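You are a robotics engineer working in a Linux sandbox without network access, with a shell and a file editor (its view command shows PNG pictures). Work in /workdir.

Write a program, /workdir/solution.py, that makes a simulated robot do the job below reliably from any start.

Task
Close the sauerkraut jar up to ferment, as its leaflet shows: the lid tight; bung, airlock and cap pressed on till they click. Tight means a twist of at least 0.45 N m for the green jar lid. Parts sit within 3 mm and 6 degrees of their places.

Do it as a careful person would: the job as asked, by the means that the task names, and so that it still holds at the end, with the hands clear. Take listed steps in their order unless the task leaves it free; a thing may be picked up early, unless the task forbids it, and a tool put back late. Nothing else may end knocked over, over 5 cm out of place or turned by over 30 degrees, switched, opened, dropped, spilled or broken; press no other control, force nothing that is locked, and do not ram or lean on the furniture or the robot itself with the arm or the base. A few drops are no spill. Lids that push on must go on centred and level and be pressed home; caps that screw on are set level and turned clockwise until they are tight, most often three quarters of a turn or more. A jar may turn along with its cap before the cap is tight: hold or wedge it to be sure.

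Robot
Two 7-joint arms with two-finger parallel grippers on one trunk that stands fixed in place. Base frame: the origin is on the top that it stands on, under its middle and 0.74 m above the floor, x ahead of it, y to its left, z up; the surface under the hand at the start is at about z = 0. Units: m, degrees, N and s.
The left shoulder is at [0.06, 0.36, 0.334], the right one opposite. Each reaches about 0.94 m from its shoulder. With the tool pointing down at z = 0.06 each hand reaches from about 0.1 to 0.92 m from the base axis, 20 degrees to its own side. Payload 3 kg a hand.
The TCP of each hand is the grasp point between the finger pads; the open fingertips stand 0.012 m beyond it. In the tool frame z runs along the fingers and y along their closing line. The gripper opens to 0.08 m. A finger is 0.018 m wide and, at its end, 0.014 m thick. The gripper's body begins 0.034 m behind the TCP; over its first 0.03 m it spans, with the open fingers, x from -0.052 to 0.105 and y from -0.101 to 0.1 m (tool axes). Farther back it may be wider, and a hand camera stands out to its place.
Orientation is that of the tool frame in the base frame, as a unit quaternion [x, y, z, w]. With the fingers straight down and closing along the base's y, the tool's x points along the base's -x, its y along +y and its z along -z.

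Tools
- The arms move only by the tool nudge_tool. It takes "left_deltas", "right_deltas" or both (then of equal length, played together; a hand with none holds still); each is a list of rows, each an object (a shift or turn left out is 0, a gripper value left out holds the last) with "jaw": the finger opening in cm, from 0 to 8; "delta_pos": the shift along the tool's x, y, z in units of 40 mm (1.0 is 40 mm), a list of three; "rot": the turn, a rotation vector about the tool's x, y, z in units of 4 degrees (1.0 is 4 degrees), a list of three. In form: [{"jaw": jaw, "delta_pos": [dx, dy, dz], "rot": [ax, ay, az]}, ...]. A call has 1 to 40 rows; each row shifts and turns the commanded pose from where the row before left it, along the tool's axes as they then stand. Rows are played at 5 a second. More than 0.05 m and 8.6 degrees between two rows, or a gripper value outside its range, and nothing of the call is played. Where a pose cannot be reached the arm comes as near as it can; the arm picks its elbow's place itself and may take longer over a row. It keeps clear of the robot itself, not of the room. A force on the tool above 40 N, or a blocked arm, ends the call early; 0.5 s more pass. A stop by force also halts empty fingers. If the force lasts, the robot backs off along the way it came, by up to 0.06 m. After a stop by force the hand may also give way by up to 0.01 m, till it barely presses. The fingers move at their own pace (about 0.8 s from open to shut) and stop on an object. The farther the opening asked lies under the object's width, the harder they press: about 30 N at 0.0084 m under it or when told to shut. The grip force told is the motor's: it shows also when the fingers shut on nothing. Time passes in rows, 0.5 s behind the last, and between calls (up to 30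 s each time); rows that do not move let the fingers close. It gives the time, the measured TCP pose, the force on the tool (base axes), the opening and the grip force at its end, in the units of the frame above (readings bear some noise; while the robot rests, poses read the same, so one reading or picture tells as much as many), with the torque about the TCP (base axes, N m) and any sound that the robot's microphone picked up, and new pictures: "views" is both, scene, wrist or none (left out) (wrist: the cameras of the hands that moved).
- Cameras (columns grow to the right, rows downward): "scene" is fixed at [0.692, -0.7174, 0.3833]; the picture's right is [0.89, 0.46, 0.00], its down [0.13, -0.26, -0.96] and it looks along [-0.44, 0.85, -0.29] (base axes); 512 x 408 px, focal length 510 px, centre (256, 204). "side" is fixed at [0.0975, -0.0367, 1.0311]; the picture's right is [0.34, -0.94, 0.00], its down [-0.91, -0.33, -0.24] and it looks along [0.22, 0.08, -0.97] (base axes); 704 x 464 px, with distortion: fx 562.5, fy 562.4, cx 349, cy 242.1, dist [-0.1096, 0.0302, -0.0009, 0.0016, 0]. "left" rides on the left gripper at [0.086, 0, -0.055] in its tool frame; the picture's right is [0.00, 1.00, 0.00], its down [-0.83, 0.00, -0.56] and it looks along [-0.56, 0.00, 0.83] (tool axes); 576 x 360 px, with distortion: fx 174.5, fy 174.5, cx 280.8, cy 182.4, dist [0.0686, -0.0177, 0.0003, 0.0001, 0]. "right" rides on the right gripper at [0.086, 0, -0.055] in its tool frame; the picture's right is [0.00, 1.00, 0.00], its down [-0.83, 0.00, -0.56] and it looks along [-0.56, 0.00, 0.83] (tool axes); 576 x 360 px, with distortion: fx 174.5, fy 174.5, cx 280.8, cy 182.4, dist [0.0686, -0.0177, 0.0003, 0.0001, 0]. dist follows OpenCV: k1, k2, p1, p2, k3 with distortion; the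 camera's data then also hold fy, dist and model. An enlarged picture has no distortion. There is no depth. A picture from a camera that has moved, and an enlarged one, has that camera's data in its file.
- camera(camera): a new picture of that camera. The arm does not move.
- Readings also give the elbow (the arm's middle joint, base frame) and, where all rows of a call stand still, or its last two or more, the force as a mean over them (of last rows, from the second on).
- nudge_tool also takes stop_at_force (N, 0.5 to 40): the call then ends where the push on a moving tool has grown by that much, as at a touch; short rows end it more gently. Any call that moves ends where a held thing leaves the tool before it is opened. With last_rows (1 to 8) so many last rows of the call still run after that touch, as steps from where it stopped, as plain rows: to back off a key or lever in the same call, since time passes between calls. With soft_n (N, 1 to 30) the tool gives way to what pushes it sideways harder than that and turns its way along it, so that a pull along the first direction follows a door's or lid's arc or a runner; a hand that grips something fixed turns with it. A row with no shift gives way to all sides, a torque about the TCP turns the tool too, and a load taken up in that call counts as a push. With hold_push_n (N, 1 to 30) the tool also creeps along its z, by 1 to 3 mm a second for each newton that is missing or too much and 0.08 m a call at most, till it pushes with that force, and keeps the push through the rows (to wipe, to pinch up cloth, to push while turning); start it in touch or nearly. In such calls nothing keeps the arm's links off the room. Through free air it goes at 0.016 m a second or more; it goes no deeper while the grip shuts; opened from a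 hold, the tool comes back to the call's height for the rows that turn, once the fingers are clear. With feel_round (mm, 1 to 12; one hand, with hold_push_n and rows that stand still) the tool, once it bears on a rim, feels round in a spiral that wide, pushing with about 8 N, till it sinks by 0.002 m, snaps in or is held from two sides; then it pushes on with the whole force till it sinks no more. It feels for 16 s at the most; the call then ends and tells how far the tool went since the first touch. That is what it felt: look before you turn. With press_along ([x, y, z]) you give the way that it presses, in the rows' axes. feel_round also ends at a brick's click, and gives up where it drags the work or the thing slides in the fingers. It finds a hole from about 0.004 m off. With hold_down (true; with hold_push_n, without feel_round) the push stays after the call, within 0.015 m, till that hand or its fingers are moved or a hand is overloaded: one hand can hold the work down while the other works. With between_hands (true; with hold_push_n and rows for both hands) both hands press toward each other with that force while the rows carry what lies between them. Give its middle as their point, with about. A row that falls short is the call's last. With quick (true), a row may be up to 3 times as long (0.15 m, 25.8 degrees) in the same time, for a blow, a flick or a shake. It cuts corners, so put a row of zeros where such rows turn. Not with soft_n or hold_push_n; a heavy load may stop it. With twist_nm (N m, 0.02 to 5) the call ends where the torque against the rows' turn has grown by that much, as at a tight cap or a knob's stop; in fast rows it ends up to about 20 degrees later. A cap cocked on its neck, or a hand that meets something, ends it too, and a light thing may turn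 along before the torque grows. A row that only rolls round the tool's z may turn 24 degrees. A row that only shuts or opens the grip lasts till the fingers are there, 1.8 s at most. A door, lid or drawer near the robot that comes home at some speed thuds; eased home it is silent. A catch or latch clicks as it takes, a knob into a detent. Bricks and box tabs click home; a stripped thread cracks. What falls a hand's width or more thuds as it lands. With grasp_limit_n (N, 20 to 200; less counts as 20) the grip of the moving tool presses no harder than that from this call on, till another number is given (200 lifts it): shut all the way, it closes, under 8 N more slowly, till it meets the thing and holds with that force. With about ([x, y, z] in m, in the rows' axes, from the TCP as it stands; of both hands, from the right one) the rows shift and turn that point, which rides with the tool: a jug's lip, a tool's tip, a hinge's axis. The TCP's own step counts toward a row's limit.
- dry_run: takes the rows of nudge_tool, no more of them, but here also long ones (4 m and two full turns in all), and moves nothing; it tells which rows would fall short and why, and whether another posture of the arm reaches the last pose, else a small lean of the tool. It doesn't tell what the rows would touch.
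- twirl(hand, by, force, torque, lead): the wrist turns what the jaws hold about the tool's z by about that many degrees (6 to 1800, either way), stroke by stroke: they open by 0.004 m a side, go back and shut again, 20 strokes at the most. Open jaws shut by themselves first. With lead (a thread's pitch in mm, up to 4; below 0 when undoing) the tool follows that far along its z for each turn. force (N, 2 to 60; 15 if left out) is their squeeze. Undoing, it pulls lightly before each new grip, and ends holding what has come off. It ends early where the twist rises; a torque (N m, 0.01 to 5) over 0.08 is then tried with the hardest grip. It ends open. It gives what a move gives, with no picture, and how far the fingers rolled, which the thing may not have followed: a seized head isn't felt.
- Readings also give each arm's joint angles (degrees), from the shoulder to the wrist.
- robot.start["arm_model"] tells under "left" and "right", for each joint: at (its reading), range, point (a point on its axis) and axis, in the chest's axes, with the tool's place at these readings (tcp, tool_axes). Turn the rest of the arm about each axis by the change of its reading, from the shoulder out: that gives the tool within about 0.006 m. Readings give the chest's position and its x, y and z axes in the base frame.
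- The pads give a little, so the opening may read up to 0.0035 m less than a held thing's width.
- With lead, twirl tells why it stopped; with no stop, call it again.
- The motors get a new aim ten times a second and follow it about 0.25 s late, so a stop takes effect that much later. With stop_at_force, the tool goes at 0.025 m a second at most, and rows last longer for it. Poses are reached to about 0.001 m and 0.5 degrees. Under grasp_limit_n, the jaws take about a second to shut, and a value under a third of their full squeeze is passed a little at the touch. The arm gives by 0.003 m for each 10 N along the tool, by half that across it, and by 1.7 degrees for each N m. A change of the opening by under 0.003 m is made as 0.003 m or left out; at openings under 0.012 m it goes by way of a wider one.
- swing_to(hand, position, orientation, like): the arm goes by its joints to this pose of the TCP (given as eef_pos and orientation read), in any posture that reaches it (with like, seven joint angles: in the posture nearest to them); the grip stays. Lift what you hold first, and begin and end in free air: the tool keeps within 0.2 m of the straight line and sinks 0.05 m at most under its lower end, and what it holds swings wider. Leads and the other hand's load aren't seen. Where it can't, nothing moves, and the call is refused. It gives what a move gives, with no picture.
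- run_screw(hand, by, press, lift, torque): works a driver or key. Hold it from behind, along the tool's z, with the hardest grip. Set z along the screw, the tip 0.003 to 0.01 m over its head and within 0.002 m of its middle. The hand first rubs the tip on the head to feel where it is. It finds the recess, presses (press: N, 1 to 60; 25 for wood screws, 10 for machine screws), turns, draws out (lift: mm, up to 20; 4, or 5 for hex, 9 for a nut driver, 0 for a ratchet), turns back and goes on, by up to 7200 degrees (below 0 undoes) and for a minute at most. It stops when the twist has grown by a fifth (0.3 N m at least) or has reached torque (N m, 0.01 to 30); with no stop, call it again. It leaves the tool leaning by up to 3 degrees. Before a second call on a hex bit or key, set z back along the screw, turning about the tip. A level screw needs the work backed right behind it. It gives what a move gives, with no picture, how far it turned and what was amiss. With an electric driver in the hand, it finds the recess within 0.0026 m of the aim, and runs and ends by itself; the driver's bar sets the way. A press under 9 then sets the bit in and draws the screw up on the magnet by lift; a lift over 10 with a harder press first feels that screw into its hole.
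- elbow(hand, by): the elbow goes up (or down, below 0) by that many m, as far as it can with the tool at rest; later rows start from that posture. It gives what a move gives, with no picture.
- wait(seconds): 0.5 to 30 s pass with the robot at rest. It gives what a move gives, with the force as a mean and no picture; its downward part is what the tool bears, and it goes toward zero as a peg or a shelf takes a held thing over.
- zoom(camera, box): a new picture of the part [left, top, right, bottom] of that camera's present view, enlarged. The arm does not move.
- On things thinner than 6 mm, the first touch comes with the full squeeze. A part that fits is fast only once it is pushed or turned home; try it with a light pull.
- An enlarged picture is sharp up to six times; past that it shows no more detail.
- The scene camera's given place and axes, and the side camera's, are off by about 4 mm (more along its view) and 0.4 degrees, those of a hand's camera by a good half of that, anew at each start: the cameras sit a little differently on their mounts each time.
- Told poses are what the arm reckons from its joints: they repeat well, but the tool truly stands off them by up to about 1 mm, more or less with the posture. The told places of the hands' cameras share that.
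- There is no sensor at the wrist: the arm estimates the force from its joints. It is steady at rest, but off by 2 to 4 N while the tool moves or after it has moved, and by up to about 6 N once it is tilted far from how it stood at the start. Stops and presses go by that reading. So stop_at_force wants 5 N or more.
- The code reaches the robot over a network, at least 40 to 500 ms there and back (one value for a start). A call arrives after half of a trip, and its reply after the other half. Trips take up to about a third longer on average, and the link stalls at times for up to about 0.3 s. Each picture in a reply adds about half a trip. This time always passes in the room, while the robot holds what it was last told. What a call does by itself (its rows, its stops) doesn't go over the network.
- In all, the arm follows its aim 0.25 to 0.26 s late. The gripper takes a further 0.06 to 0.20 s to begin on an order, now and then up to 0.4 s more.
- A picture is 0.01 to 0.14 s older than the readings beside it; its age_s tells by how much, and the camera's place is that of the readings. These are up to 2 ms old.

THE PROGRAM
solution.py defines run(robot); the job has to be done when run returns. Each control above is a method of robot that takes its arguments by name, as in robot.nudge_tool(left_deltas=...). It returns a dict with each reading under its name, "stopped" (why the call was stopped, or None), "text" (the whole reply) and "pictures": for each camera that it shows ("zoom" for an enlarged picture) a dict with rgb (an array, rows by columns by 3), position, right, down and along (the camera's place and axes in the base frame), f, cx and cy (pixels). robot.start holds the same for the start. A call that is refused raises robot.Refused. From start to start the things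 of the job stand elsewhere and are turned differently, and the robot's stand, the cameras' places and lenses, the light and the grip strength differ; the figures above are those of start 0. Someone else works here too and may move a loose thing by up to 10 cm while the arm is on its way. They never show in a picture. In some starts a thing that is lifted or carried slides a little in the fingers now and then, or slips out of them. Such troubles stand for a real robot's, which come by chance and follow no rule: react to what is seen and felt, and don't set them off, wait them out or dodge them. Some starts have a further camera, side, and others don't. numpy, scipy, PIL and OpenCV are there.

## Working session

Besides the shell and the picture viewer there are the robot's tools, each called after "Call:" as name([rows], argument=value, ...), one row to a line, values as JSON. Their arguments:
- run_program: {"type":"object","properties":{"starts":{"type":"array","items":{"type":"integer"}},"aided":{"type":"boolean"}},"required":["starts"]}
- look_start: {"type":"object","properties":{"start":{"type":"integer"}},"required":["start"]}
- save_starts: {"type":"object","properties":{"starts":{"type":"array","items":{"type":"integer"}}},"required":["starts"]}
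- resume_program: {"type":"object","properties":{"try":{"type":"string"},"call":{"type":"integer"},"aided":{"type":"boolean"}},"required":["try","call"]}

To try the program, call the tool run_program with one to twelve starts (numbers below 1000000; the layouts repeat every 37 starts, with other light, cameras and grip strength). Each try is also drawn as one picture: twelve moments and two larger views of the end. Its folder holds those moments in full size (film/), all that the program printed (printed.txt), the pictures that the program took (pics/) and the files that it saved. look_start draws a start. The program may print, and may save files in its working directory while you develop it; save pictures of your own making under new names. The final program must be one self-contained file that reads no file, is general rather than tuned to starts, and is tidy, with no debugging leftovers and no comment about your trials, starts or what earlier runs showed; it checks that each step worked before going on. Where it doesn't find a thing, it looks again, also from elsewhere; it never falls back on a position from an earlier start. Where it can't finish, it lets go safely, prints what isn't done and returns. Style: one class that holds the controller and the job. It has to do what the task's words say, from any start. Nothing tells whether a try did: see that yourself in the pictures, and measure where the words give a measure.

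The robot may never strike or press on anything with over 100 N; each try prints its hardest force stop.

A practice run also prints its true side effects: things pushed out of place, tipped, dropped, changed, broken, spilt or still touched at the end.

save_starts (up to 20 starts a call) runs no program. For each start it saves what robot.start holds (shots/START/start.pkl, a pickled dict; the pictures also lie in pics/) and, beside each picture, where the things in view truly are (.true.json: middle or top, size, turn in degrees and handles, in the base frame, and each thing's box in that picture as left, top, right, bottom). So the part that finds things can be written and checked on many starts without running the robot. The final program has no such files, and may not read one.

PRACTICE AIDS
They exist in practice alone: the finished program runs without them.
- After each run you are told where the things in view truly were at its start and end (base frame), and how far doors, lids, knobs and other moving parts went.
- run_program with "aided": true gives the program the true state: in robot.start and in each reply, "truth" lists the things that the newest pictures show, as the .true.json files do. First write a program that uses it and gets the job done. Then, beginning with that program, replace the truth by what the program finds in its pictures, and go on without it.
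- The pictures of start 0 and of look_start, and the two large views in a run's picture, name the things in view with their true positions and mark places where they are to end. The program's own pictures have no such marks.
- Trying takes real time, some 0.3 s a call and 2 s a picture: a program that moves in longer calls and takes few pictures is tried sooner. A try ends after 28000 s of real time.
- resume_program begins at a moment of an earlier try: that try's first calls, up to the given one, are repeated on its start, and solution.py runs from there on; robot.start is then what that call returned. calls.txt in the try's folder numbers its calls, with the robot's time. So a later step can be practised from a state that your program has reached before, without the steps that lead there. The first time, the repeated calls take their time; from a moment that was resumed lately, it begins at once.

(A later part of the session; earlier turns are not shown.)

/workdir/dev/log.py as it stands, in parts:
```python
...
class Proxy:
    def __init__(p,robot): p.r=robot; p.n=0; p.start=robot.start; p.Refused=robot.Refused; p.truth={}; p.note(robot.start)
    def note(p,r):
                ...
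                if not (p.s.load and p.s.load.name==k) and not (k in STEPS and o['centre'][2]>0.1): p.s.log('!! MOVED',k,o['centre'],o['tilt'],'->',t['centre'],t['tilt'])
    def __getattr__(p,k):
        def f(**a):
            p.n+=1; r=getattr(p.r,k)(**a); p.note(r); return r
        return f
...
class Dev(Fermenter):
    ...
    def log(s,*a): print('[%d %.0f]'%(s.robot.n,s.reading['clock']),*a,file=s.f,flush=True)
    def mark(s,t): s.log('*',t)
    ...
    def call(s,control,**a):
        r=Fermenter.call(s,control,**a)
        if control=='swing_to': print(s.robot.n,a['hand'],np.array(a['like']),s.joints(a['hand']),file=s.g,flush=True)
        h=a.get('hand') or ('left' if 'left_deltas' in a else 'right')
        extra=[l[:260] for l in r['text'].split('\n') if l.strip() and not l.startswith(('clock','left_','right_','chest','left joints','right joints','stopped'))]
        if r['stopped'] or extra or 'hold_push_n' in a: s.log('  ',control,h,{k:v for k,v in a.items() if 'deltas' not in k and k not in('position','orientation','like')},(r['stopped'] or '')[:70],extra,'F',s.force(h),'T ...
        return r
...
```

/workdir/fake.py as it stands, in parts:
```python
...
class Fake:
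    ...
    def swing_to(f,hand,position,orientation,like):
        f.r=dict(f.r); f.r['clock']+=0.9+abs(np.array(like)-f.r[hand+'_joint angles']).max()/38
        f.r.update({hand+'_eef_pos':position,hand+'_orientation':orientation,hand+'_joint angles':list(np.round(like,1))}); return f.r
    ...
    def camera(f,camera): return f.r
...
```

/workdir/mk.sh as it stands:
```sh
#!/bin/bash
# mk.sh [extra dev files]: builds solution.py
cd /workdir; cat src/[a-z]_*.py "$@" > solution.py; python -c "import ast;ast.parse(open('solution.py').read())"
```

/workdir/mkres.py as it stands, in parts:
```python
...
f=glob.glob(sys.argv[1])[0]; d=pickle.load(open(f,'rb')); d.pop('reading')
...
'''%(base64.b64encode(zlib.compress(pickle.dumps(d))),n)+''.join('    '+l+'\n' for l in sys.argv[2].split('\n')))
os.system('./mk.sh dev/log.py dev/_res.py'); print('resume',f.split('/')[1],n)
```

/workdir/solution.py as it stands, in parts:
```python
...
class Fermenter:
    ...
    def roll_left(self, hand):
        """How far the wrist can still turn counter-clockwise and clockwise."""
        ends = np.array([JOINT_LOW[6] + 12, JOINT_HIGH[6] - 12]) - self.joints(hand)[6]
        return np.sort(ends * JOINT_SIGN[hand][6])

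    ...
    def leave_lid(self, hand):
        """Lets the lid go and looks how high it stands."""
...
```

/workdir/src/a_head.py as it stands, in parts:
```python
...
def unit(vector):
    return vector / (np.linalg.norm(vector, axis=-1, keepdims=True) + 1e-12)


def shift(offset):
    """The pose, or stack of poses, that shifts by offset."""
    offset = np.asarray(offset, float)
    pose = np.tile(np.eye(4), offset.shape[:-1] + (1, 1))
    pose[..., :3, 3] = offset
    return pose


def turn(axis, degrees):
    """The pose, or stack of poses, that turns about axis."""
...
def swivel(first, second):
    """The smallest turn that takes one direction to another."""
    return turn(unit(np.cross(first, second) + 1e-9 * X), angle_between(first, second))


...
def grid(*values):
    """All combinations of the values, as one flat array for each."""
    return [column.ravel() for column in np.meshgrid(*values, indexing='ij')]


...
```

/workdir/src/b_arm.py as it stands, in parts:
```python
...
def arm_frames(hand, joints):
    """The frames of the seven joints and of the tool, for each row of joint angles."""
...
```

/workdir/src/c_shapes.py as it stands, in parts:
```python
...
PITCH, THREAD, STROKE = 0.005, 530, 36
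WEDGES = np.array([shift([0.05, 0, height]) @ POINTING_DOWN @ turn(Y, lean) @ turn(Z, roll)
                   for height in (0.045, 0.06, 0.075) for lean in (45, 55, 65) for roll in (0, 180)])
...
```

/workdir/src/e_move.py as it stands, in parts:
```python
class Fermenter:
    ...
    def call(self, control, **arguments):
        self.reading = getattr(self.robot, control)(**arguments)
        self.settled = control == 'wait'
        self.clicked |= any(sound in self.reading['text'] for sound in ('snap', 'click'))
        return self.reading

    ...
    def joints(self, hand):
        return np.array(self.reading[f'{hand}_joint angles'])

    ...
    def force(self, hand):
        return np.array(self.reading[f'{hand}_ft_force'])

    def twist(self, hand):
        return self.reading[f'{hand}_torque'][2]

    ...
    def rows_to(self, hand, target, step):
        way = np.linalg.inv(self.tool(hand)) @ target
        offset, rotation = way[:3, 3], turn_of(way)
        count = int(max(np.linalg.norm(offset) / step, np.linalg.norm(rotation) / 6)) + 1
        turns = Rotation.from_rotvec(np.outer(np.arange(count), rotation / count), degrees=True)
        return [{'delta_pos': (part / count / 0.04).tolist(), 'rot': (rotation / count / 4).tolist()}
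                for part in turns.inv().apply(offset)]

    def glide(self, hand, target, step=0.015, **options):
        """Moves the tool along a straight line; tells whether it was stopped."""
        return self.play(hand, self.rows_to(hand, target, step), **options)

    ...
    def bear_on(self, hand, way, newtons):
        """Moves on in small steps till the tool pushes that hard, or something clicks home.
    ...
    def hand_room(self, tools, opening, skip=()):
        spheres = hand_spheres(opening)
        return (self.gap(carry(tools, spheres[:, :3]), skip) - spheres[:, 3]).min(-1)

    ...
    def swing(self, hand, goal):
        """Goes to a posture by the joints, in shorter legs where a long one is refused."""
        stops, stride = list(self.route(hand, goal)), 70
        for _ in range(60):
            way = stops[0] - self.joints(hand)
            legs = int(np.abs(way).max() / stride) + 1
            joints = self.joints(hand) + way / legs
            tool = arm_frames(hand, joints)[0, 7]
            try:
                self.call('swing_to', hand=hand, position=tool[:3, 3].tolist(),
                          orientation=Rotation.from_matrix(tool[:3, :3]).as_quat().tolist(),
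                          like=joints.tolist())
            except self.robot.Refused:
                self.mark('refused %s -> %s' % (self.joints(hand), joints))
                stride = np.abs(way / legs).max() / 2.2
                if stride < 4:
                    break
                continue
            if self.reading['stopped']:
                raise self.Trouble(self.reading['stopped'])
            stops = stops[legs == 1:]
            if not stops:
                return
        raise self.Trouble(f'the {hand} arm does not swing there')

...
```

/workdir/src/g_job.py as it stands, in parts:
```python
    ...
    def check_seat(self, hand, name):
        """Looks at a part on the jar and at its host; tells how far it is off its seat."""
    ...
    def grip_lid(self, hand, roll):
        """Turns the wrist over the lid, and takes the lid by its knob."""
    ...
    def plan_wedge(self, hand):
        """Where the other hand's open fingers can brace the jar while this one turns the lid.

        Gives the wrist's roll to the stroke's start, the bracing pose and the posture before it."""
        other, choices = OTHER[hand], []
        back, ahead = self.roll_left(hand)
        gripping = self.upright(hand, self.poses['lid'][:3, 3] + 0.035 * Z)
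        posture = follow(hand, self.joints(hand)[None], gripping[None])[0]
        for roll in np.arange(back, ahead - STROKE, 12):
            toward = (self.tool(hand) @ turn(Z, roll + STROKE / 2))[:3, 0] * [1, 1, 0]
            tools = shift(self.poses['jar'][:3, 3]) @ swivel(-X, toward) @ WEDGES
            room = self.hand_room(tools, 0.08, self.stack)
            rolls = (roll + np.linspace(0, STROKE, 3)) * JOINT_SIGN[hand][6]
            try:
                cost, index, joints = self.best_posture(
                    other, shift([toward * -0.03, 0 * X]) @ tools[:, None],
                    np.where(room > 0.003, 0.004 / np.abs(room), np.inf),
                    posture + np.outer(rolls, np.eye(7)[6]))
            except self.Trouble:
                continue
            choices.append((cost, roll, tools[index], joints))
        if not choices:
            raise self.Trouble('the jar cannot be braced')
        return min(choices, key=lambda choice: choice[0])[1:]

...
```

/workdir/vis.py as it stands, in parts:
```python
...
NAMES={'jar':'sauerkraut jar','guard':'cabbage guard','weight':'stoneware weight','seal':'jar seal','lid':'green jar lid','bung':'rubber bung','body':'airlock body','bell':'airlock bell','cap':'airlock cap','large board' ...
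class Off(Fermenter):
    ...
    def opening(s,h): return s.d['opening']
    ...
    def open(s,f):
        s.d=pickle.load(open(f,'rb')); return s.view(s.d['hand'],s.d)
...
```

```bash
cd /workdir && ./lg 027_start1 220 | tail -40; ./lg 027_start3 220 | tail -30; ./lg 027_start4 220 | tail -20
```

```text
[57 75]    swing_to right {'hand': 'right'}  ['head pan, tilt: [21.5, 63.2]'] F [ 0.7  0.1 -0.2] T [0.01, 0.01, 0.08] at [413.4 284.3 203.4]
[58 75] * refused [ 19.9  52.6  53.6  83.  -30.8  57.4 -62.9] -> [ 36.3  76.1  62.5  71.8 -37.4  54.4 -68. ]
[59 77]    swing_to right {'hand': 'right'}  ['head pan, tilt: [21.5, 63.2]'] F [ 1.3  2.2 -0.7] T [-0.26, 0.41, 0.03] at [343.9 332.5 172.7]
[60 78]    swing_to right {'hand': 'right'}  ['head pan, tilt: [21.5, 63.2]'] F [1.8 3.1 0. ] T [-0.46, 0.23, 0.21] at [270.3 370.4 140.9]
[61 78] * refused [ 31.7  66.9  57.8  75.7 -33.4  54.7 -66.9] -> [ 36.3  76.1  62.5  71.8 -37.4  54.4 -68. ]
[62 79]    swing_to right {'hand': 'right'}  ['head pan, tilt: [21.5, 63.2]'] F [1.9 0.7 0.1] T [-0.2, 0.4, -0.02] at [246.3 380.1 129.6]
[63 79] * refused [ 33.9  69.1  58.1  74.3 -32.8  54.3 -68.3] -> [ 35.1  72.6  60.3  73.  -35.1  54.3 -68.2]
[63 79] * TROUBLE the right arm does not swing there
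[64 79]     left {}  ['head pan, tilt: [21.5, 63.2]'] F [ 0.7  0.3 -0.3] T [0.23, 0.09, -0.07] at [246.1 759.2 364.1]
[65 80]     right {}  ['head pan, tilt: [21.5, 63.2]'] F [2.2 0.6 0. ] T [-0.16, 0.37, 0.01] at [245.9 380.1 129.7]
[65 80] === add guard
[66 82]    swing_to right {'hand': 'right'}  ['head pan, tilt: [21.5, 63.2]'] F [ 0.6  2.5 -1.6] T [-0.18, 0.22, 0.03] at [547.2 135.9 360. ]
[67 84]    swing_to right {'hand': 'right'}  ['head pan, tilt: [21.5, 63.2]'] F [-0.4  1.  -1.3] T [-0.25, 0.01, 0.02] at [ 637.5 -419.1  344.1]
[68 87]    swing_to right {'hand': 'right'}  ['head pan, tilt: [21.5, 63.2]'] F [ 0.4 -1.4  0. ] T [0.01, 0.1, -0.06] at [ 246.7 -759.1  364.5]
[69 89]    swing_to left {'hand': 'left'}  ['head pan, tilt: [21.5, 63.2]'] F [ 0.9  0.7 -0.6] T [0.07, 0.14, -0.02] at [282.6 582.5 278.2]
[70 91]    swing_to left {'hand': 'left'}  ['head pan, tilt: [21.5, 63.2]'] F [ 2.3  0.8 -1.3] T [0.18, 0.39, -0.26] at [225.9 407.3 190.5]
[71 92]    wait right {'seconds': 0.5}  ['head pan, tilt: [21.5, 63.2]'] F [ 0.6 -1.6 -0.1] T [-0.01, 0.08, -0.03] at [ 246.8 -759.1  364.6]
[72 92] v23 inspect guard OK sc 1.50 sup 0.89 fill 0.79 at [195.7 395.6  26.5] tilt 0.2 err [-0.3 -0.4 -0.5] 0 0.5s
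[72 92] take guard right tcp [ 0.   0.  26.9] tilt 30 open 0.024 [ 39.5  71.7  55.9  71.3 -27.7  53.5 -74. ]
[73 97]    swing_to left {'hand': 'left'}  ['head pan, tilt: [21.5, 63.2]'] F [0.6 0.2 0.5] T [0.2, -0.07, 0.04] at [283.1 583.  278.2]
[74 99]    swing_to left {'hand': 'left'}  ['head pan, tilt: [21.5, 63.2]'] F [ 0.6 -0.8  0.7] T [0.29, 0.04, 0.07] at [246.2 759.3 364.7]
[75 102]    swing_to right {'hand': 'right'}  ['head pan, tilt: [21.5, 63.2]'] F [ 2.5  0.5 -1.2] T [-0.13, 0.61, -0.04] at [ 695.6 -271.4  311.7]
[76 105]    swing_to right {'hand': 'right'}  ['head pan, tilt: [21.5, 63.2]'] F [ 1.3  1.8 -0.8] T [-0.16, 0.1, 0.04] at [351.4 387.3 315.7]
[77 105] * refused [ 30.3  54.2  57.5  68.6 -26.5  56.1 -74.7] -> [ 39.5  71.7  55.9  71.3 -27.7  53.5 -74. ]
[78 106]    swing_to right {'hand': 'right'}  ['head pan, tilt: [21.5, 63.2]'] F [-0.9  3.4 -0.2] T [-0.38, 0.01, 0.1] at [306.8 397.8 243.8]
[79 106] * refused [ 33.8  59.5  55.9  69.6 -25.7  54.8 -74.8] -> [ 36.7  65.6  55.9  70.4 -26.7  54.1 -74.4]
[79 106] * TROUBLE the right arm does not swing there
[79 106] lf.take(name, grip)
    ~~~~~~~~~^^^^^^^^^^^^
  File "solution.py", line 1382, in take
    Fermenter.take(s,name,grip); s.log('held',s.opening(grip.hand),s.reading[grip.hand+'_grip_force'])
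    ~~~~~~~~~~~~~~^^^^^^^^^^^^^
  File "solution.py", line 1040, in take
    self.swing(hand, grip.joints)
    ~~~~~~~~~~^^^^^^^^^^^^^^^^^^^
  File "solution.py", line 717, in swing
    raise self.Trouble(f'the {hand} arm does not swing there')
<run_path>.Fermenter.Trouble: the right arm does not swing there

[80 106] FINAL guard [-88 341  27] t0 weight [-57 172  24] t0 seal [ 34 407  11] t7 lid [ 85 187  28] t0 bung [ 110 -286   13] t0 body [  77 -172   27] t90 bell [ -20 -154   27] t0 cap [ -63 -260   13] t19
[47 52] v27 check_host jar OK sc 0.74 sup 0.81 fill -0.00 at [410.1 -15.4  58.9] tilt 0.0 err [-0.9 -0.4 -0.1] 0 0.1s
[50 61]     left {'stop_at_force': 6} stopped in row 25  F F [-2.6  0.5  0.3] T [-0.17, -0.06, -0.07] at [409.9 -15.8 107. ]
[50 61] * set on 0.1
[56 67] v28 check_host jar OK sc 0.79 sup 0.79 fill -0.40 at [410.  -15.   58.6] tilt 0.1 err [-1.   0.  -0.4] 0 0.1s
[57 67] v29 check_seat guard OK sc 1.06 sup 0.81 fill 0.70 at [409.5 -15.6  97.4] tilt 0.4 err [-0.5  0.4 -0.6] 0 0.1s
[57 67] * off seat guard [0.7 0.3 0.4]
[57 67] now guard [-1 -1 98] t0
[57 67] === add weight
[61 73] v30 inspect weight OK sc 1.55 sup 0.85 fill 0.76 at [232.5 184.   21. ] tilt 13.1 err [-1.5 -0.  -1. ] 14 0.8s
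[61 73] take weight right tcp [-0.  0. 24.] tilt 0 open 0.038 [ 56.5  25.4  17.2 123.4 -37.5  33.6 -32. ]
[68 89] v31 take weight OK sc 1.57 sup 0.85 fill 0.74 at [233.6 182.7  22.4] tilt 13.4 err [-0.4 -1.3  0.4] 14 0.1s
[72 96] * closed at 0.0256 32.9
[73 98]     right {} stopped in row 5  hand): the held thing left the tool; the comma F [-1.  -0.2 -1.3] T [-0.04, -0.27, -0.23] at [231.8 182.8  94.1]
[73 98] held 0.014 0.0
[77 102] v32 check_load weight NO sc -0.33 sup 0.31 fill -0.33 at [411.6 -19.  144.6] tilt 19.4 err [ 179.6 -206.   123.6] 13 0.3s
[77 102] * TROUBLE the weight does not sit right in the fingers
[77 102] d
    self.set_on(name)
    ~~~~~~~~~~~^^^^^^
  File "solution.py", line 1125, in set_on
    self.check_load()
    ~~~~~~~~~~~~~~~^^
  File "solution.py", line 1384, in check_load
    old=s.load.pose; Fermenter.check_load(s); m=SHAPES[s.load.name].middle[None]
                     ~~~~~~~~~~~~~~~~~~~~^^^
  File "solution.py", line 1106, in check_load
    raise self.Trouble(f'the {name} does not sit right in the fingers')
<run_path>.Fermenter.Trouble: the weight does not sit right in the fingers

[78 102] FINAL guard [-1 -1 98] t0 weight [-179  202   21] t13 seal [104 394  11] t7 lid [ 27 191  28] t0 bung [-119 -200   22] t0 body [-119  -71   21] t75 bell [ -95 -268   18] t0 cap [ -10 -114   16] t0
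[67 81] === add guard
[74 94] v26 inspect guard OK sc 1.48 sup 0.86 fill 0.83 at [228.1 280.2  26.7] tilt 0.4 err [ 1.1 -0.8 -0.3] 0 0.5s
[74 94] take guard right tcp [-0.   0.  26.9] tilt 0 open 0.024 [ 55.5  38.8  22.1 100.3 -20.   45.  -44. ]
[78 104] * refused [ -4.   -1.6  23.2 114.9 -14.2  57.3 -60.6] -> [ 55.5  38.8  22.1 100.3 -20.   45.  -44. ]
[81 107] * refused [ 35.   25.5  23.3 105.1 -18.7  49.5 -49.1] -> [ 55.5  38.8  22.1 100.3 -20.   45.  -44. ]
[84 109] * refused [ 47.9  34.7  23.4 101.7 -20.1  47.1 -45.3] -> [ 55.5  38.8  22.1 100.3 -20.   45.  -44. ]
[84 109] * TROUBLE the right arm does not swing there
[84 109] lf.take(name, grip)
    ~~~~~~~~~^^^^^^^^^^^^
  File "solution.py", line 1382, in take
    Fermenter.take(s,name,grip); s.log('held',s.opening(grip.hand),s.reading[grip.hand+'_grip_force'])
    ~~~~~~~~~~~~~~^^^^^^^^^^^^^
  File "solution.py", line 1040, in take
    self.swing(hand, grip.joints)
    ~~~~~~~~~~^^^^^^^^^^^^^^^^^^^
  File "solution.py", line 717, in swing
    raise self.Trouble(f'the {hand} arm does not swing there')
<run_path>.Fermenter.Trouble: the right arm does not swing there

[85 109] FINAL guard [-118  326   27] t0 weight [-87 180  24] t0 seal [ 61 328  15] t0 lid [ 38 174  28] t0 bung [ -81 -285   13] t0 body [ -53 -138   27] t90 bell [  64 -177   10] t89 cap [-129 -113   11] t14
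```

```bash
cd /workdir && grep -i -m3 -A1 "refus" runs/027_start4/calls.txt | cut -c1-700; sed -n 75,86p runs/027_start4/calls.txt | cut -c1-420; ls runs/027_start4 | head -30
```

```text
75 109.4 s swing_to
76 109.5 s camera
calls.txt
film
film.png
log.txt
pics
printed.txt
s032_add_guard.pkl
s037_take_guard.pkl
s049_add_guard.pkl
s055_take_guard.pkl
s067_add_guard.pkl
s074_take_guard.pkl
s084_fail.pkl
solution.py
swings.txt
v000.pkl
v001.pkl
v002.pkl
v003.pkl
v004.pkl
v005.pkl
v006.pkl
v007.pkl
v008.pkl
v009.pkl
v010.pkl
v011.pkl
v012.pkl
v013.pkl
v014.pkl
```

```bash
cd /workdir && sed -i 's/p.n+=1; r=getattr(p.r,k)(\*\*a); p.note(r); return r/r=getattr(p.r,k)(**a); p.n+=1; p.note(r); return r/' dev/log.py && sed -i "s/except self.robot.Refused:\n/XX/" src/e_move.py && python - <<'E'
import re
s=open('src/e_move.py').read()
s=s.replace("""            except self.robot.Refused:
                self.mark('refused %s -> %s' % (self.joints(hand), joints))""","""            except self.robot.Refused as refusal:
                self.mark('refused %s -> %s %s' % (self.joints(hand), joints, refusal))""")
open('src/e_move.py','w').write(s)
s=open('dev/log.py').read()
s=s.replace("('clock','left_','right_','chest',","('clock','head pan','left_','right_','chest',")
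open('dev/log.py','w').write(s)
E
cat mkres.py; cat runs/027_start4/swings.txt | tail -5; cat > /tmp/x.py <<'E'
def MAIN(s):
    for j in ([55.5,38.8,22.1,100.3,-20,45,-44],[53,37.5,22.5,101,-20,46,-44],[51,36.5,22.5,101,-20,46,-44]):
        tool=arm_frames('right',np.array(j))[0,7]
        try:
            s.robot.swing_to(hand='right',position=tool[:3,3].tolist(),orientation=Rotation.from_matrix(tool[:3,:3]).as_quat().tolist(),like=j); print('ok',j)
        except s.robot.Refused as e: print(j,tool[:3,3],e)
    try: print(s.robot.dry_run(right_deltas=s.rows_to('right',arm_frames('right',np.array([55.5,38.8,22.1,100.3,-20,45,-44]))[0,7],0.015))['text'])
    except Exception as e: print(e)
E
./mk.sh dev/log.py /tmp/x.py
```

```text
# mkres.py SNAPGLOB 'body of MAIN' : builds a resume program
import sys,glob,pickle,base64,zlib,os,numpy as np
f=glob.glob(sys.argv[1])[0]; d=pickle.load(open(f,'rb')); d.pop('reading')
for h in d['lens']: d['lens'][h]['rgb']=np.zeros_like(d['lens'][h]['rgb'])
n=int(os.path.basename(f)[1:4])
open('dev/_res.py','w').write('''import base64,zlib
def run(robot):
    robot.start.setdefault('pictures',{})
    s=Dev(robot); s.__dict__.update(pickle.loads(zlib.decompress(base64.b64decode(%r)))); s.robot.n=%d; s.settled=False
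    try: MAIN(s)
    except Exception as e:
        s.log(traceback.format_exc()[-500:]); s.snap('fail'); print('FAILED',repr(e))
    final(s)
def MAIN(s):
'''%(base64.b64encode(zlib.compress(pickle.dumps(d))),n)+''.join('    '+l+'\n' for l in sys.argv[2].split('\n')))
os.system('./mk.sh dev/log.py dev/_res.py'); print('resume',f.split('/')[1],n)
77 right [  1.2  -1.5  18.2 114.9 -14.5  57.3 -60.2] [ -4.   -1.6  23.2 114.9 -14.2  57.3 -60.6]
79 right [ 15.8  11.9  22.8 110.  -16.1  53.2 -55.1] [ 15.3  11.7  23.3 110.3 -16.3  52.9 -55. ]
80 right [ 35.4  25.3  22.7 105.3 -18.2  48.9 -49.5] [ 35.   25.5  23.3 105.1 -18.7  49.5 -49.1]
82 right [ 41.8  29.9  22.9 103.5 -19.1  48.  -47.4] [ 40.2  30.5  24.9 103.2 -20.7  48.7 -46.2]
83 right [ 47.9  34.7  23.5 101.8 -20.4  46.8 -45.1] [ 47.9  34.7  23.4 101.7 -20.1  47.1 -45.3]
```

Call:
resume_program(try="027_start4", call=75)

```text
start 4: the program ran to its end; ended at 112 s after 4 calls; force stops 0; side effects: none; picture: runs/028_start4/film.png
truly, at the start (base frame, m): sauerkraut jar middle [0.345, -0.045, 0.059], turned 122.0 degrees; cabbage guard middle [0.227, 0.281, 0.027], turned 14.0 degrees; stoneware weight middle [0.258, 0.135, 0.024], turned -94.0 degrees; jar seal middle [0.406, 0.283, 0.015], turned -28.0 degrees; airlock bell middle [0.409, -0.222, 0.01], turned -89.0 degrees; green jar lid middle [0.383, 0.129, 0.028], turned -94.0 degrees; rubber bung middle [0.264, -0.33, 0.013], turned -9.0 degrees; airlock body middle [0.292, -0.183, 0.027], turned 136.0 degrees; airlock cap middle [0.216, -0.158, 0.011], turned -81.0 degrees; fermenting jar leaflet middle [0.584, -0.068, 0.133], turned -91.0 degrees; airlock board middle [0.305, -0.24, 0.017], turned -90.0 degrees; jar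 parts board middle [0.327, 0.193, 0.005], turned -94.0 degrees
truly, at the end (base frame, m): sauerkraut jar middle [0.345, -0.045, 0.059], turned 122.0 degrees; cabbage guard middle [0.227, 0.281, 0.027], turned 14.0 degrees; stoneware weight middle [0.258, 0.135, 0.024], turned -94.0 degrees; jar seal middle [0.406, 0.283, 0.015], turned -28.0 degrees; airlock bell middle [0.409, -0.222, 0.01], turned -89.0 degrees; green jar lid middle [0.383, 0.129, 0.028], turned -94.0 degrees; rubber bung middle [0.264, -0.33, 0.013], turned -9.0 degrees; airlock body middle [0.292, -0.183, 0.027], turned 136.0 degrees; airlock cap middle [0.216, -0.158, 0.011], turned -81.0 degrees; jar parts board middle [0.327, 0.193, 0.005], turned -94.0 degrees
[55.5, 38.8, 22.1, 100.3, -20, 45, -44] [0.2 0.3 0.1] it found no way there; nothing moved
ok [53, 37.5, 22.5, 101, -20, 46, -44]
ok [51, 36.5, 22.5, 101, -20, 46, -44]
right hand would fall short: row 4, 5, 6 (row 4: the arm would meet the other arm; short by 0.013 m and 1.0 degrees; no clear posture reaches the last pose from here; it does with the tool turned by [1.0, 15.0, 0.0] degrees about the base axes)
```

```bash
cd /workdir && cat > tr.py <<'E'
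# tr.py run v1 v2 ... : truth of jar and lid in views
import sys,pickle,glob
d=sorted(glob.glob('runs/'+sys.argv[1]+'*'))[-1]
for n in sys.argv[2:]:
    v=pickle.load(open('%s/v%03d.pkl'%(d,int(n)),'rb')); T=v['truth']
    print(n,[(k[:9],T[k]['centre'],T[k].get('turn',T[k].get('yaw'))) for k in ('sauerkraut jar','green jar lid','cabbage guard')])
print(T['sauerkraut jar'])
E
python tr.py 027_start0 48 50 52 53; python ov.py 027_0:53,52 ; cat ov.py | head -20
```

```text
48 [('sauerkrau', [0.291, 0.012, 0.059], -55.0), ('green jar', [0.291, 0.012, 0.131], 175.0), ('cabbage g', [0.292, 0.011, 0.097], 155.0)]
50 [('sauerkrau', [0.291, 0.012, 0.059], -55.0), ('green jar', [0.291, 0.012, 0.127], -125.0), ('cabbage g', [0.292, 0.011, 0.097], 155.0)]
52 [('sauerkrau', [0.292, 0.012, 0.059], -56.0), ('green jar', [0.292, 0.012, 0.124], 5.0), ('cabbage g', [0.293, 0.011, 0.097], 154.0)]
53 [('sauerkrau', [0.287, 0.017, 0.059], -62.0), ('green jar', [0.287, 0.017, 0.124], -12.0), ('cabbage g', [0.288, 0.016, 0.097], 148.0)]
{'name': 'sauerkraut jar', 'centre': [0.287, 0.017, 0.059], 'size': [0.108, 0.108, 0.118], 'yaw': -62.0, 'tilt': 0, 'foot_top_z': [0.0, 0.118]}
# ov.py RUN:v[,v..] ... : overlays the recorded (or best) fit
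from vis import *
ims=[];L=[]
for a in sys.argv[1:]:
    run,vs=a.split(':')
    for n in vs.split(','):
        o=Off(); f=glob.glob('runs/%s/v%03d.pkl'%(run.replace('_','_start'),int(n)))[0]; d=pickle.load(open(f,'rb')); o.__dict__.update(d['state']); v=o.open(f)
        if 'name' in d:
            o.recognise(v,d['name'],d['guesses'],d['slack']); b=max(o.fits,key=lambda f:f[0]); P,T=o.edges(v,d['name'],b[3])
            off,cl=nearest_edges(v,P,T,2)[2:] if len(P) else (np.zeros(0),)*2
            ims.append(draw(v,P,np.minimum(cl*2,1)*np.exp(-(off/2)**2))); L.append('%s %s %s %s sc%.2f s%.2f f%.2f'%(run,n,d['by'],d['name'],*b[:3]))
        else: ims.append(draw(v,np.zeros((0,3)))); L.append(run+' '+n)
mont(ims,'m.png',3 if len(ims)>4 else 2,576,358,L)
```

View /workdir/m.png

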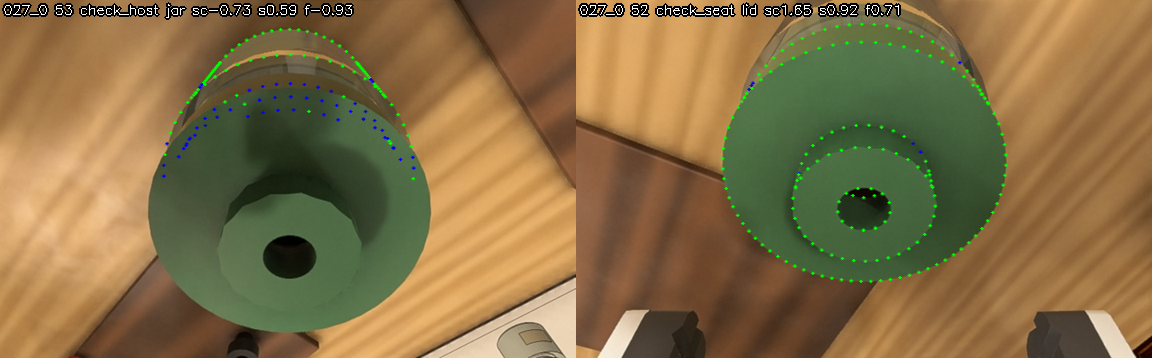

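```bash
cd /workdir && python - <<'E'
s=open('src/g_job.py').read()
old=s[s.index("        for roll in np.arange(back, ahead - STROKE, 12):"):s.index("            room = self.hand_room(tools, 0.08, self.stack)")]
new="""        for roll, side in zip(*grid(np.arange(back, ahead - STROKE, 12), (1, -1))):
            toward = (self.tool(hand) @ turn(Z, roll + STROKE / 2))[:3, 1] * [side, side, 0]
            tools = shift(self.poses['jar'][:3, 3]) @ swivel(-X, toward) @ WEDGES
"""
s=s.replace(old,new)
open('src/g_job.py','w').write(s)
E
python - <<'E'
import pickle,numpy as np,os,base64,zlib
os.chdir('/workdir')
from vis import *
v=pickle.load(open('runs/027_start0/v052.pkl','rb')); d=dict(v['state']); d['poses']['lid']=v['result']
s0=pickle.load(open('runs/027_start0/'+sorted(f for f in os.listdir('runs/027_start0') if f.startswith('s0'))[0],'rb'))
d['lens']=s0['lens']; d['reading']=None
pickle.dump(d,open('runs/027_start0/s190_x.pkl','wb'))
E
grep -n "^19[0-3] " runs/027_start0/calls.txt
cat > /tmp/m.txt <<'E'
hand,other='left','right'
def rep(t):
    s.call('wait',seconds=0.5); s.robot.camera(camera='scene'); T=s.robot.truth
    s.log(t,[(T[NAMES[k]]['centre'],T[NAMES[k]]['yaw']) for k in ('jar','lid')],'F',s.force(hand),'Tz',s.twist(hand),'at',s.tool(hand)[:3,3]*1000,'o',s.force(other),s.reading[other+'_torque'][2],s.opening(hand))
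roll, brace, joints = s.plan_wedge(hand)
s.mark('wedge %s %s %s %s' % (roll, brace[:3, 3] * 1000, brace[:3, 2], joints))
toward = unit(brace[:3, 2] * [1, 1, 0])
s.grip_lid(hand, roll); rep('gripped')
s.swing(other, joints)
s.bear_on(hand, -Z, 12); rep('pushed')
s.glide(other, shift(toward * 0.015) @ brace, 0.002, stop_at_force=6); rep('touch')
s.bear_on(other, toward, 19); rep('braced')
for i in range(9):
    w=s.roll(hand,3.8,0.95,PITCH); rep('roll %.1f'%w)
E
python mkres.py 'runs/027_start0/s190_x.pkl' "$(cat /tmp/m.txt)"
```

```text
190:190 274.6 s nudge_tool
191:191 276.0 s nudge_tool
192:192 277.8 s nudge_tool
193:193 279.6 s nudge_tool
resume 027_start0 190
```

Call:
resume_program(try="027_start0", call=190, aided=true)

```text
start 0: the program ran to its end; ended at 276 s after 1 calls; force stops 0; side effects: none; picture: runs/029_start0/film.png
truly, at the start (base frame, m): sauerkraut jar middle [0.292, 0.011, 0.059], turned -55.0 degrees; cabbage guard middle [0.318, 0.4, 0.023], turned 99.0 degrees; stoneware weight middle [0.263, 0.258, 0.024], turned 61.0 degrees; jar seal middle [0.472, 0.357, 0.012], turned -106.0 degrees; airlock bell middle [0.319, -0.08, 0.01], turned 173.0 degrees; green jar lid middle [0.401, 0.204, 0.028], turned -136.0 degrees; rubber bung middle [0.376, -0.142, 0.022], turned 60.0 degrees; airlock body middle [0.384, -0.282, 0.024], turned -30.0 degrees; airlock cap middle [0.292, -0.272, 0.014], turned -176.0 degrees; fermenting jar leaflet middle [0.617, -0.019, 0.133], turned -97.0 degrees; airlock board middle [0.355, -0.19, 0.017], turned -90.0 degrees
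truly, at the end (base frame, m): sauerkraut jar middle [0.293, 0.01, 0.059], turned -63.0 degrees; cabbage guard middle [0.296, 0.008, 0.097], turned 147.0 degrees; stoneware weight middle [0.296, 0.008, 0.098], turned 57.0 degrees; jar seal middle [0.294, 0.01, 0.117], turned -119.0 degrees; airlock bell middle [0.319, -0.08, 0.01], turned 173.0 degrees; green jar lid middle [0.293, 0.01, 0.124], turned 6.0 degrees; rubber bung middle [0.376, -0.142, 0.022], turned 60.0 degrees; airlock body middle [0.384, -0.282, 0.024], turned -30.0 degrees; airlock cap middle [0.292, -0.272, 0.014], turned -176.0 degrees; airlock board middle [0.355, -0.19, 0.017], turned -90.0 degrees; jar parts board middle [0.346, 0.247, 0.005], turned -95.0 degrees; fermenting jar leaflet middle [0.617, -0.019, 0.133], turned -97.0 degrees
FAILED Trouble('the jar cannot be braced')
```

```bash
cd /workdir && ./lg 029 220
```

```text
/workdir/runs/029_start0
[190 273] Traceback (most recent call last):
  File "solution.py", line 1404, in run
    try: MAIN(s)
         ~~~~^^^
  File "solution.py", line 1413, in MAIN
    roll, brace, joints = s.plan_wedge(hand)
                          ~~~~~~~~~~~~^^^^^^
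  File "solution.py", line 1267, in plan_wedge
    raise self.Trouble('the jar cannot be braced')
<run_path>.Fermenter.Trouble: the jar cannot be braced

[191 273] FINAL guard [ 3 -2 97] t0 weight [ 3 -2 98] t0 seal [  1   0 117] t0 lid [  0   0 124] t0 bung [  83 -152   22] t0 body [  91 -292   24] t101 bell [ 26 -90  10] t89 cap [  -1 -282   14] t21
```

```bash
cd /workdir && python - <<'E'
s=open('dev/log.py').read()
s=s.replace("""    def __getattr__(p,k):""","""        if hasattr(p,'s') and 'guard' in p.s.stack and r.get('truth'):
            o=np.round(np.subtract(p.truth[NAMES['guard']]['centre'],p.truth[NAMES['jar']]['centre'])[:2]*1000)
            if np.abs(o-p.off).max()>1.5: p.off=o; p.s.log('!! GUARD',o)
    def __getattr__(p,k):""").replace("p.truth={};","p.truth={}; p.off=np.zeros(2);")
open('dev/log.py','w').write(s)
E
grep -n " zoom" runs/027_start0/calls.txt | sed -n 50,56p; mv runs/027_start0/s190_x.pkl runs/027_start0/s189_x.pkl; sed -n 183,190p runs/027_start0/calls.txt
```

```text
176:176 249.3 s zoom
177:177 249.7 s zoom
188:188 270.0 s zoom
189:189 270.3 s zoom
217:217 327.5 s zoom
220:220 331.7 s zoom
223:223 334.8 s zoom
183 265.2 s nudge_tool
184 266.4 s nudge_tool
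185 267.9 s nudge_tool
186 268.7 s nudge_tool
187 269.9 s wait
188 270.0 s zoom
189 270.3 s zoom
190 274.6 s nudge_tool
```

```bash
cd /workdir && cat > /tmp/m.txt <<'E'
hand,other='left','right'
def rep(t):
    s.call('wait',seconds=0.5); s.robot.camera(camera='scene'); T=s.robot.truth
    s.log(t,[(T[NAMES[k]]['centre'],T[NAMES[k]]['yaw']) for k in ('jar','lid')],'F',s.force(hand),'Tz',s.twist(hand),'at',s.tool(hand)[:3,3]*1000,s.opening(hand))
rep('start'); s.check_seat(hand,'lid')
s.grip_lid(hand, -60); rep('gripped')
for f in (10,20,30):
    s.bear_on(hand, -Z, f); rep('pushed')
for i in range(9):
    w=s.roll(hand,3.8,0.95,PITCH); rep('roll %.1f'%w)
E
python mkres.py 'runs/027_start0/s189_x.pkl' "$(cat /tmp/m.txt)"
```

```text
resume 027_start0 189
```

Call:
resume_program(try="027_start0", call=189, aided=true)

```text
start 0: the program crashed; ended at 269 s after 0 calls; force stops 0; side effects: none; picture: runs/030_start0/film.png
truly, at the start (base frame, m): sauerkraut jar middle [0.292, 0.011, 0.059], turned -55.0 degrees; cabbage guard middle [0.318, 0.4, 0.023], turned 99.0 degrees; stoneware weight middle [0.263, 0.258, 0.024], turned 61.0 degrees; jar seal middle [0.472, 0.357, 0.012], turned -106.0 degrees; airlock bell middle [0.319, -0.08, 0.01], turned 173.0 degrees; green jar lid middle [0.401, 0.204, 0.028], turned -136.0 degrees; rubber bung middle [0.376, -0.142, 0.022], turned 60.0 degrees; airlock body middle [0.384, -0.282, 0.024], turned -30.0 degrees; airlock cap middle [0.292, -0.272, 0.014], turned -176.0 degrees; fermenting jar leaflet middle [0.617, -0.019, 0.133], turned -97.0 degrees; airlock board middle [0.355, -0.19, 0.017], turned -90.0 degrees
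truly, at the end (base frame, m): sauerkraut jar middle [0.293, 0.01, 0.059], turned -63.0 degrees; cabbage guard middle [0.296, 0.008, 0.097], turned 147.0 degrees; stoneware weight middle [0.296, 0.008, 0.098], turned 57.0 degrees; jar seal middle [0.294, 0.01, 0.117], turned -119.0 degrees; airlock bell middle [0.319, -0.08, 0.01], turned 173.0 degrees; green jar lid middle [0.293, 0.01, 0.124], turned 6.0 degrees; rubber bung middle [0.376, -0.142, 0.022], turned 60.0 degrees; airlock body middle [0.384, -0.282, 0.024], turned -30.0 degrees; airlock cap middle [0.292, -0.272, 0.014], turned -176.0 degrees; airlock board middle [0.355, -0.19, 0.017], turned -90.0 degrees; jar parts board middle [0.346, 0.247, 0.005], turned -95.0 degrees; fermenting jar leaflet middle [0.617, -0.019, 0.133], turned -97.0 degrees
AAAAAAAAAAAAAAAAAAAAAAAAAAAAAAAAAAAAAAAAAAAAAAAAAAAAAAAAAAAAAAAAAAAAAAAAAAAAAAAAAAAAAAAAAAAAAAAAAAAAAAAAAAAAAAAAAAAAAAAAAAAAAAAAAAAAAAAAAAAAAAAAAAAAAAAAAAAAAAAAAAAAAAAAAAAAAAAAAAAAAAAAAAAAAAAAAAAAAAAAAAAAAAAAAAAAAAAAAAAAAAAAAAAAAAAAAAAAAAAAAAAAAAAAAAAAAAAAAAAAAAAAAAAAAAAAAAAAAAAAAAAAAAAAAAAAAAAAAAAAAAAAAAAAAAAAAAAAAAAAAAAAAAAAAAAAAAAAAAAAAAAAAAAAAAAAAAAAAAAAAAAAAAAAAAAAAAAAAAAAAAAAAAAAAAAAAAAAAAAAAAAAAAAAAAAAAAAAAAAAAAAAAAAAAAAAAAAAAAAAAAAAAAAAAAAAAAAAAAAAAAAAAAAAAAAAAAAAAAAAAAAAAAAAAAAAAAA3/Loxia1B6nyVF5FMitRXBQrT41OdUyeMjxeVlxeHC9NxVrH2uRmPJCKnTsp1T/VMbdJbrN0Y8GUnHM6XdjucMnArcHImoONYdX6Vb2eK94WVA9WP9bJe69dvvSh5gcGBrUBDgT1mWp6ZxbERzY0dfDa+4sn3r836FL6xyYrs/qHf+yw7Oikwzvrpo6UxEuLGuhdX90p54J9u666OawbLazuHVvTp2f0zZokyab5o1J9eo5Ibkh7Pd2qTLcKN9S1Cqtb9ZWZBcVlJ1psVu2MHTPi4zLXTH8hSEyd9uGhdo+EkW4Dul42P7suwXnfXnzWsHhBtCSVbJ6IFBRH0gdZkaLo0LJUn2DWH166Z92i7rG3vzNT31iTvj2b5jablIptm9IrY0zL/6tLCAAAAAAAAAAAAAAAAAAAAAAAAAAAAAAAAAAAAAAAAAAAAAAAAAAAAAAAAAAAAAAAAAAAAAAAAAAAAAAAAAAAAAAAAAAAAAAAAAAAAAAAAAAAAAAAAAAAAAAAAAAAAAAAAAAAAAAAAAAAAAAAAAAAAAAAAAAAAAAAAAAAAAAAAAAAAAAAAAAAAAAAAAAAAAAAAAAAAAAAAAAAAAAAAAAAAAAAAAAAAAAAAAAAAAAAAAAAAAAAAAAAAAAAAAAAAAAAAAAAAAAAAAAAAAAAAAAAAAAAAAAAAAAAAAAAAAAAAAAAAAAAAAAAAAAAAAAAAAAAAAAAAAAAAAAAAAAAAAAAAAAAAAAAAAAAAAAAAAAAAAAAAAAAAAAAAAAAAAAAAAAAAAAAAAAAAAAAAAAAAAAAAAAAAAAAAAAAAAAAAAAAAAAAAAAAAAAAAAAAAAAAAAAAAAAAAAAAAAAAAAAAAAAAAAAAAAAAAAAAAAAAAAAAAAAAAAAAAAAAAAAAAAAAAAAAAAAAAAAAAAAAAAAAAAAAAAAAAAAAAAAAAAAAAAAAAAAAAAAAAAAAAAAAAAAAAAAAAAAAAAAAAAAAAAAAAAAAAAAAAAAAAAAAAAAAAAAAAAAAAAAAAAAAAAAAAAAAAAAAAAAAAAAAAAAAAAAAAAAAAAAAAAAAAAAAAAAAAAAAA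AAAAAAAAAAAAAAAAAAAAAAAAAAAAAAAAAAAAAAAAAAAAAAAAAAAAAAAAAAAAAAAAAAAAAAAAAAAAAAAAAAAAAAAAAAAAAAAAAAAAAAAAAAAAAAAAAAAAAAAAAAA/l949JS6g1R5Kq+ioqLz/wLHuN/Z')))); s.robot.n=189; s.settled=False
  File "solution.py", line 1357, in __init__
    Fermenter.__init__(s,Proxy(robot)); s.nv=0; s.g=open('swings.txt','w'); s.robot.s=s; s.f=open('log.txt','w')
                         ~~~~~^^^^^^^
  File "solution.py", line 1340, in __init__
    def __init__(p,robot): p.r=robot; p.n=0; p.start=robot.start; p.Refused=robot.Refused; p.truth={}; p.off=np.zeros(2); p.note(robot.start)
                                                                                                                          ~~~~~~^^^^^^^^^^^^^
  File "solution.py", line 1347, in note
    if hasattr(p,'s') and 'guard' in p.s.stack and r.get('truth'):
                                     ^^^^^^^^^
AttributeError: 'function' object has no attribute 'stack'
```

```bash
cd /workdir && ./lg 030 220
```

```text
/workdir/runs/030_start0grep: /workdir/runs/030_start0/log.txt: No such file or directory
```

```bash
cd /workdir && sed -i "s/hasattr(p,'s')/'s' in p.__dict__/g" dev/log.py && python - <<'E'
import pickle,os
from vis import *
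v=pickle.load(open('runs/027_start0/v048.pkl','rb')); d=dict(v['state']); d['poses']['lid']=v['result']
s0=pickle.load(open('runs/027_start0/s189_x.pkl','rb'))
d['lens']=s0['lens']; d['reading']=None
pickle.dump(d,open('runs/027_start0/s165_x.pkl','wb'))
s=open('mkres.py').read()
s=s.replace("np.zeros_like(d['lens'][h]['rgb'])","d['lens'][h]['rgb'].shape").replace("s.robot.n=%d; s.settled=False","\n    for h in s.lens: s.lens[h]['rgb']=np.zeros(s.lens[h]['rgb'],np.uint8)\n    s.robot.n=%d; s.settled=False").replace("for h in d['lens']:","d['lens']={h:d['lens'][h] for h in ('left','right')}\nfor h in d['lens']:")
s=s.replace("s=Dev(robot); s.__dict__.update(pickle.loads(zlib.decompress(base64.b64decode(%r))));","s=Dev(robot); s.__dict__.update(pickle.loads(zlib.decompress(base64.b64decode(BLOB))))").replace("'''import base64,zlib\n","'''import base64,zlib\nBLOB=%r\n").replace("base64.b64decode(BLOB)))) \n","base64.b64decode(BLOB))))\n")
open('mkres.py','w').write(s)
E
sed -n 163,167p runs/027_start0/calls.txt
cat > /tmp/m.txt <<'E'
hand,other='left','right'
def rep(t):
    T=s.robot.truth; j=np.array(T[NAMES['jar']]['centre'][:2])*1000
    s.log(t,'jar',j,T[NAMES['jar']]['yaw'],T[NAMES['jar']]['tilt'],'lid',T[NAMES['lid']]['centre'][2],T[NAMES['lid']]['yaw'],'g',np.array(T[NAMES['guard']]['centre'][:2])*1000-j,'F',s.force(hand),'Tz',s.twist(hand),s.tool(hand)[:3,3]*1000)
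s.check_seat(hand,'lid'); rep('start')
for way in (1,1,-1,-1,1,1):
    a,b=s.roll_left(hand)
    s.grip_lid(hand, a if way>0 else b); rep('gripped')
    for i in range(3):
        w=s.roll(hand,way*85,8,PITCH); rep('roll %.1f'%w)
    s.leave_lid(hand); rep('left')
E
python mkres.py 'runs/027_start0/s165_x.pkl' "$(cat /tmp/m.txt)"; tail -22 solution.py | cut -c1-150 | head -9
```

```text
163 227.4 s wait
164 227.5 s zoom
165 227.9 s zoom
166 230.6 s nudge_tool
167 231.8 s nudge_tool
resume 027_start0 165
BLOB=b'eJzNl3lUU1cexwMkoOKCIKJSK5UeBI8sAi4sx4tkKCCCFSUqHKVZXkjwkcBLAkRWBUFtQCuvOuC0ZbMKFkYZQDa9yiLgoCAoso6DwIFRaUBAisMyLwQ61oGYP+f+kbx78r2/+/l9f+/d90s
def run(robot):
    robot.start.setdefault('pictures',{})
    s=Dev(robot); s.__dict__.update(pickle.loads(zlib.decompress(base64.b64decode(BLOB))))
    for h in s.lens: s.lens[h]['rgb']=np.zeros(s.lens[h]['rgb'],np.uint8)
    s.robot.n=165; s.settled=False
    try: MAIN(s)
    except Exception as e:
        s.log(traceback.format_exc()[-500:]); s.snap('fail'); print('FAILED',repr(e))
```

Call:
resume_program(try="027_start0", call=165, aided=true)

```text
start 0: the program ran to its end; ended at 365 s after 89 calls; force stops 0; side effects: none; picture: runs/031_start0/film.png
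truly, at the start (base frame, m): sauerkraut jar middle [0.292, 0.011, 0.059], turned -55.0 degrees; cabbage guard middle [0.318, 0.4, 0.023], turned 99.0 degrees; stoneware weight middle [0.263, 0.258, 0.024], turned 61.0 degrees; jar seal middle [0.472, 0.357, 0.012], turned -106.0 degrees; airlock bell middle [0.319, -0.08, 0.01], turned 173.0 degrees; green jar lid middle [0.401, 0.204, 0.028], turned -136.0 degrees; rubber bung middle [0.376, -0.142, 0.022], turned 60.0 degrees; airlock body middle [0.384, -0.282, 0.024], turned -30.0 degrees; airlock cap middle [0.292, -0.272, 0.014], turned -176.0 degrees; fermenting jar leaflet middle [0.617, -0.019, 0.133], turned -97.0 degrees; airlock board middle [0.355, -0.19, 0.017], turned -90.0 degrees
truly, at the end (base frame, m): sauerkraut jar middle [0.292, 0.012, 0.059], turned -56.0 degrees; cabbage guard middle [0.294, 0.011, 0.097], turned 154.0 degrees; stoneware weight middle [0.295, 0.011, 0.098], turned 64.0 degrees; jar seal middle [0.291, 0.012, 0.117], turned -112.0 degrees; airlock bell middle [0.319, -0.08, 0.01], turned 173.0 degrees; green jar lid middle [0.292, 0.012, 0.124], turned 25.0 degrees; rubber bung middle [0.376, -0.142, 0.022], turned 60.0 degrees; airlock body middle [0.384, -0.282, 0.024], turned -30.0 degrees; airlock cap middle [0.292, -0.272, 0.014], turned -176.0 degrees; airlock board middle [0.355, -0.19, 0.017], turned -90.0 degrees; jar parts board middle [0.346, 0.247, 0.005], turned -95.0 degrees; fermenting jar leaflet middle [0.617, -0.019, 0.133], turned -97.0 degrees
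```

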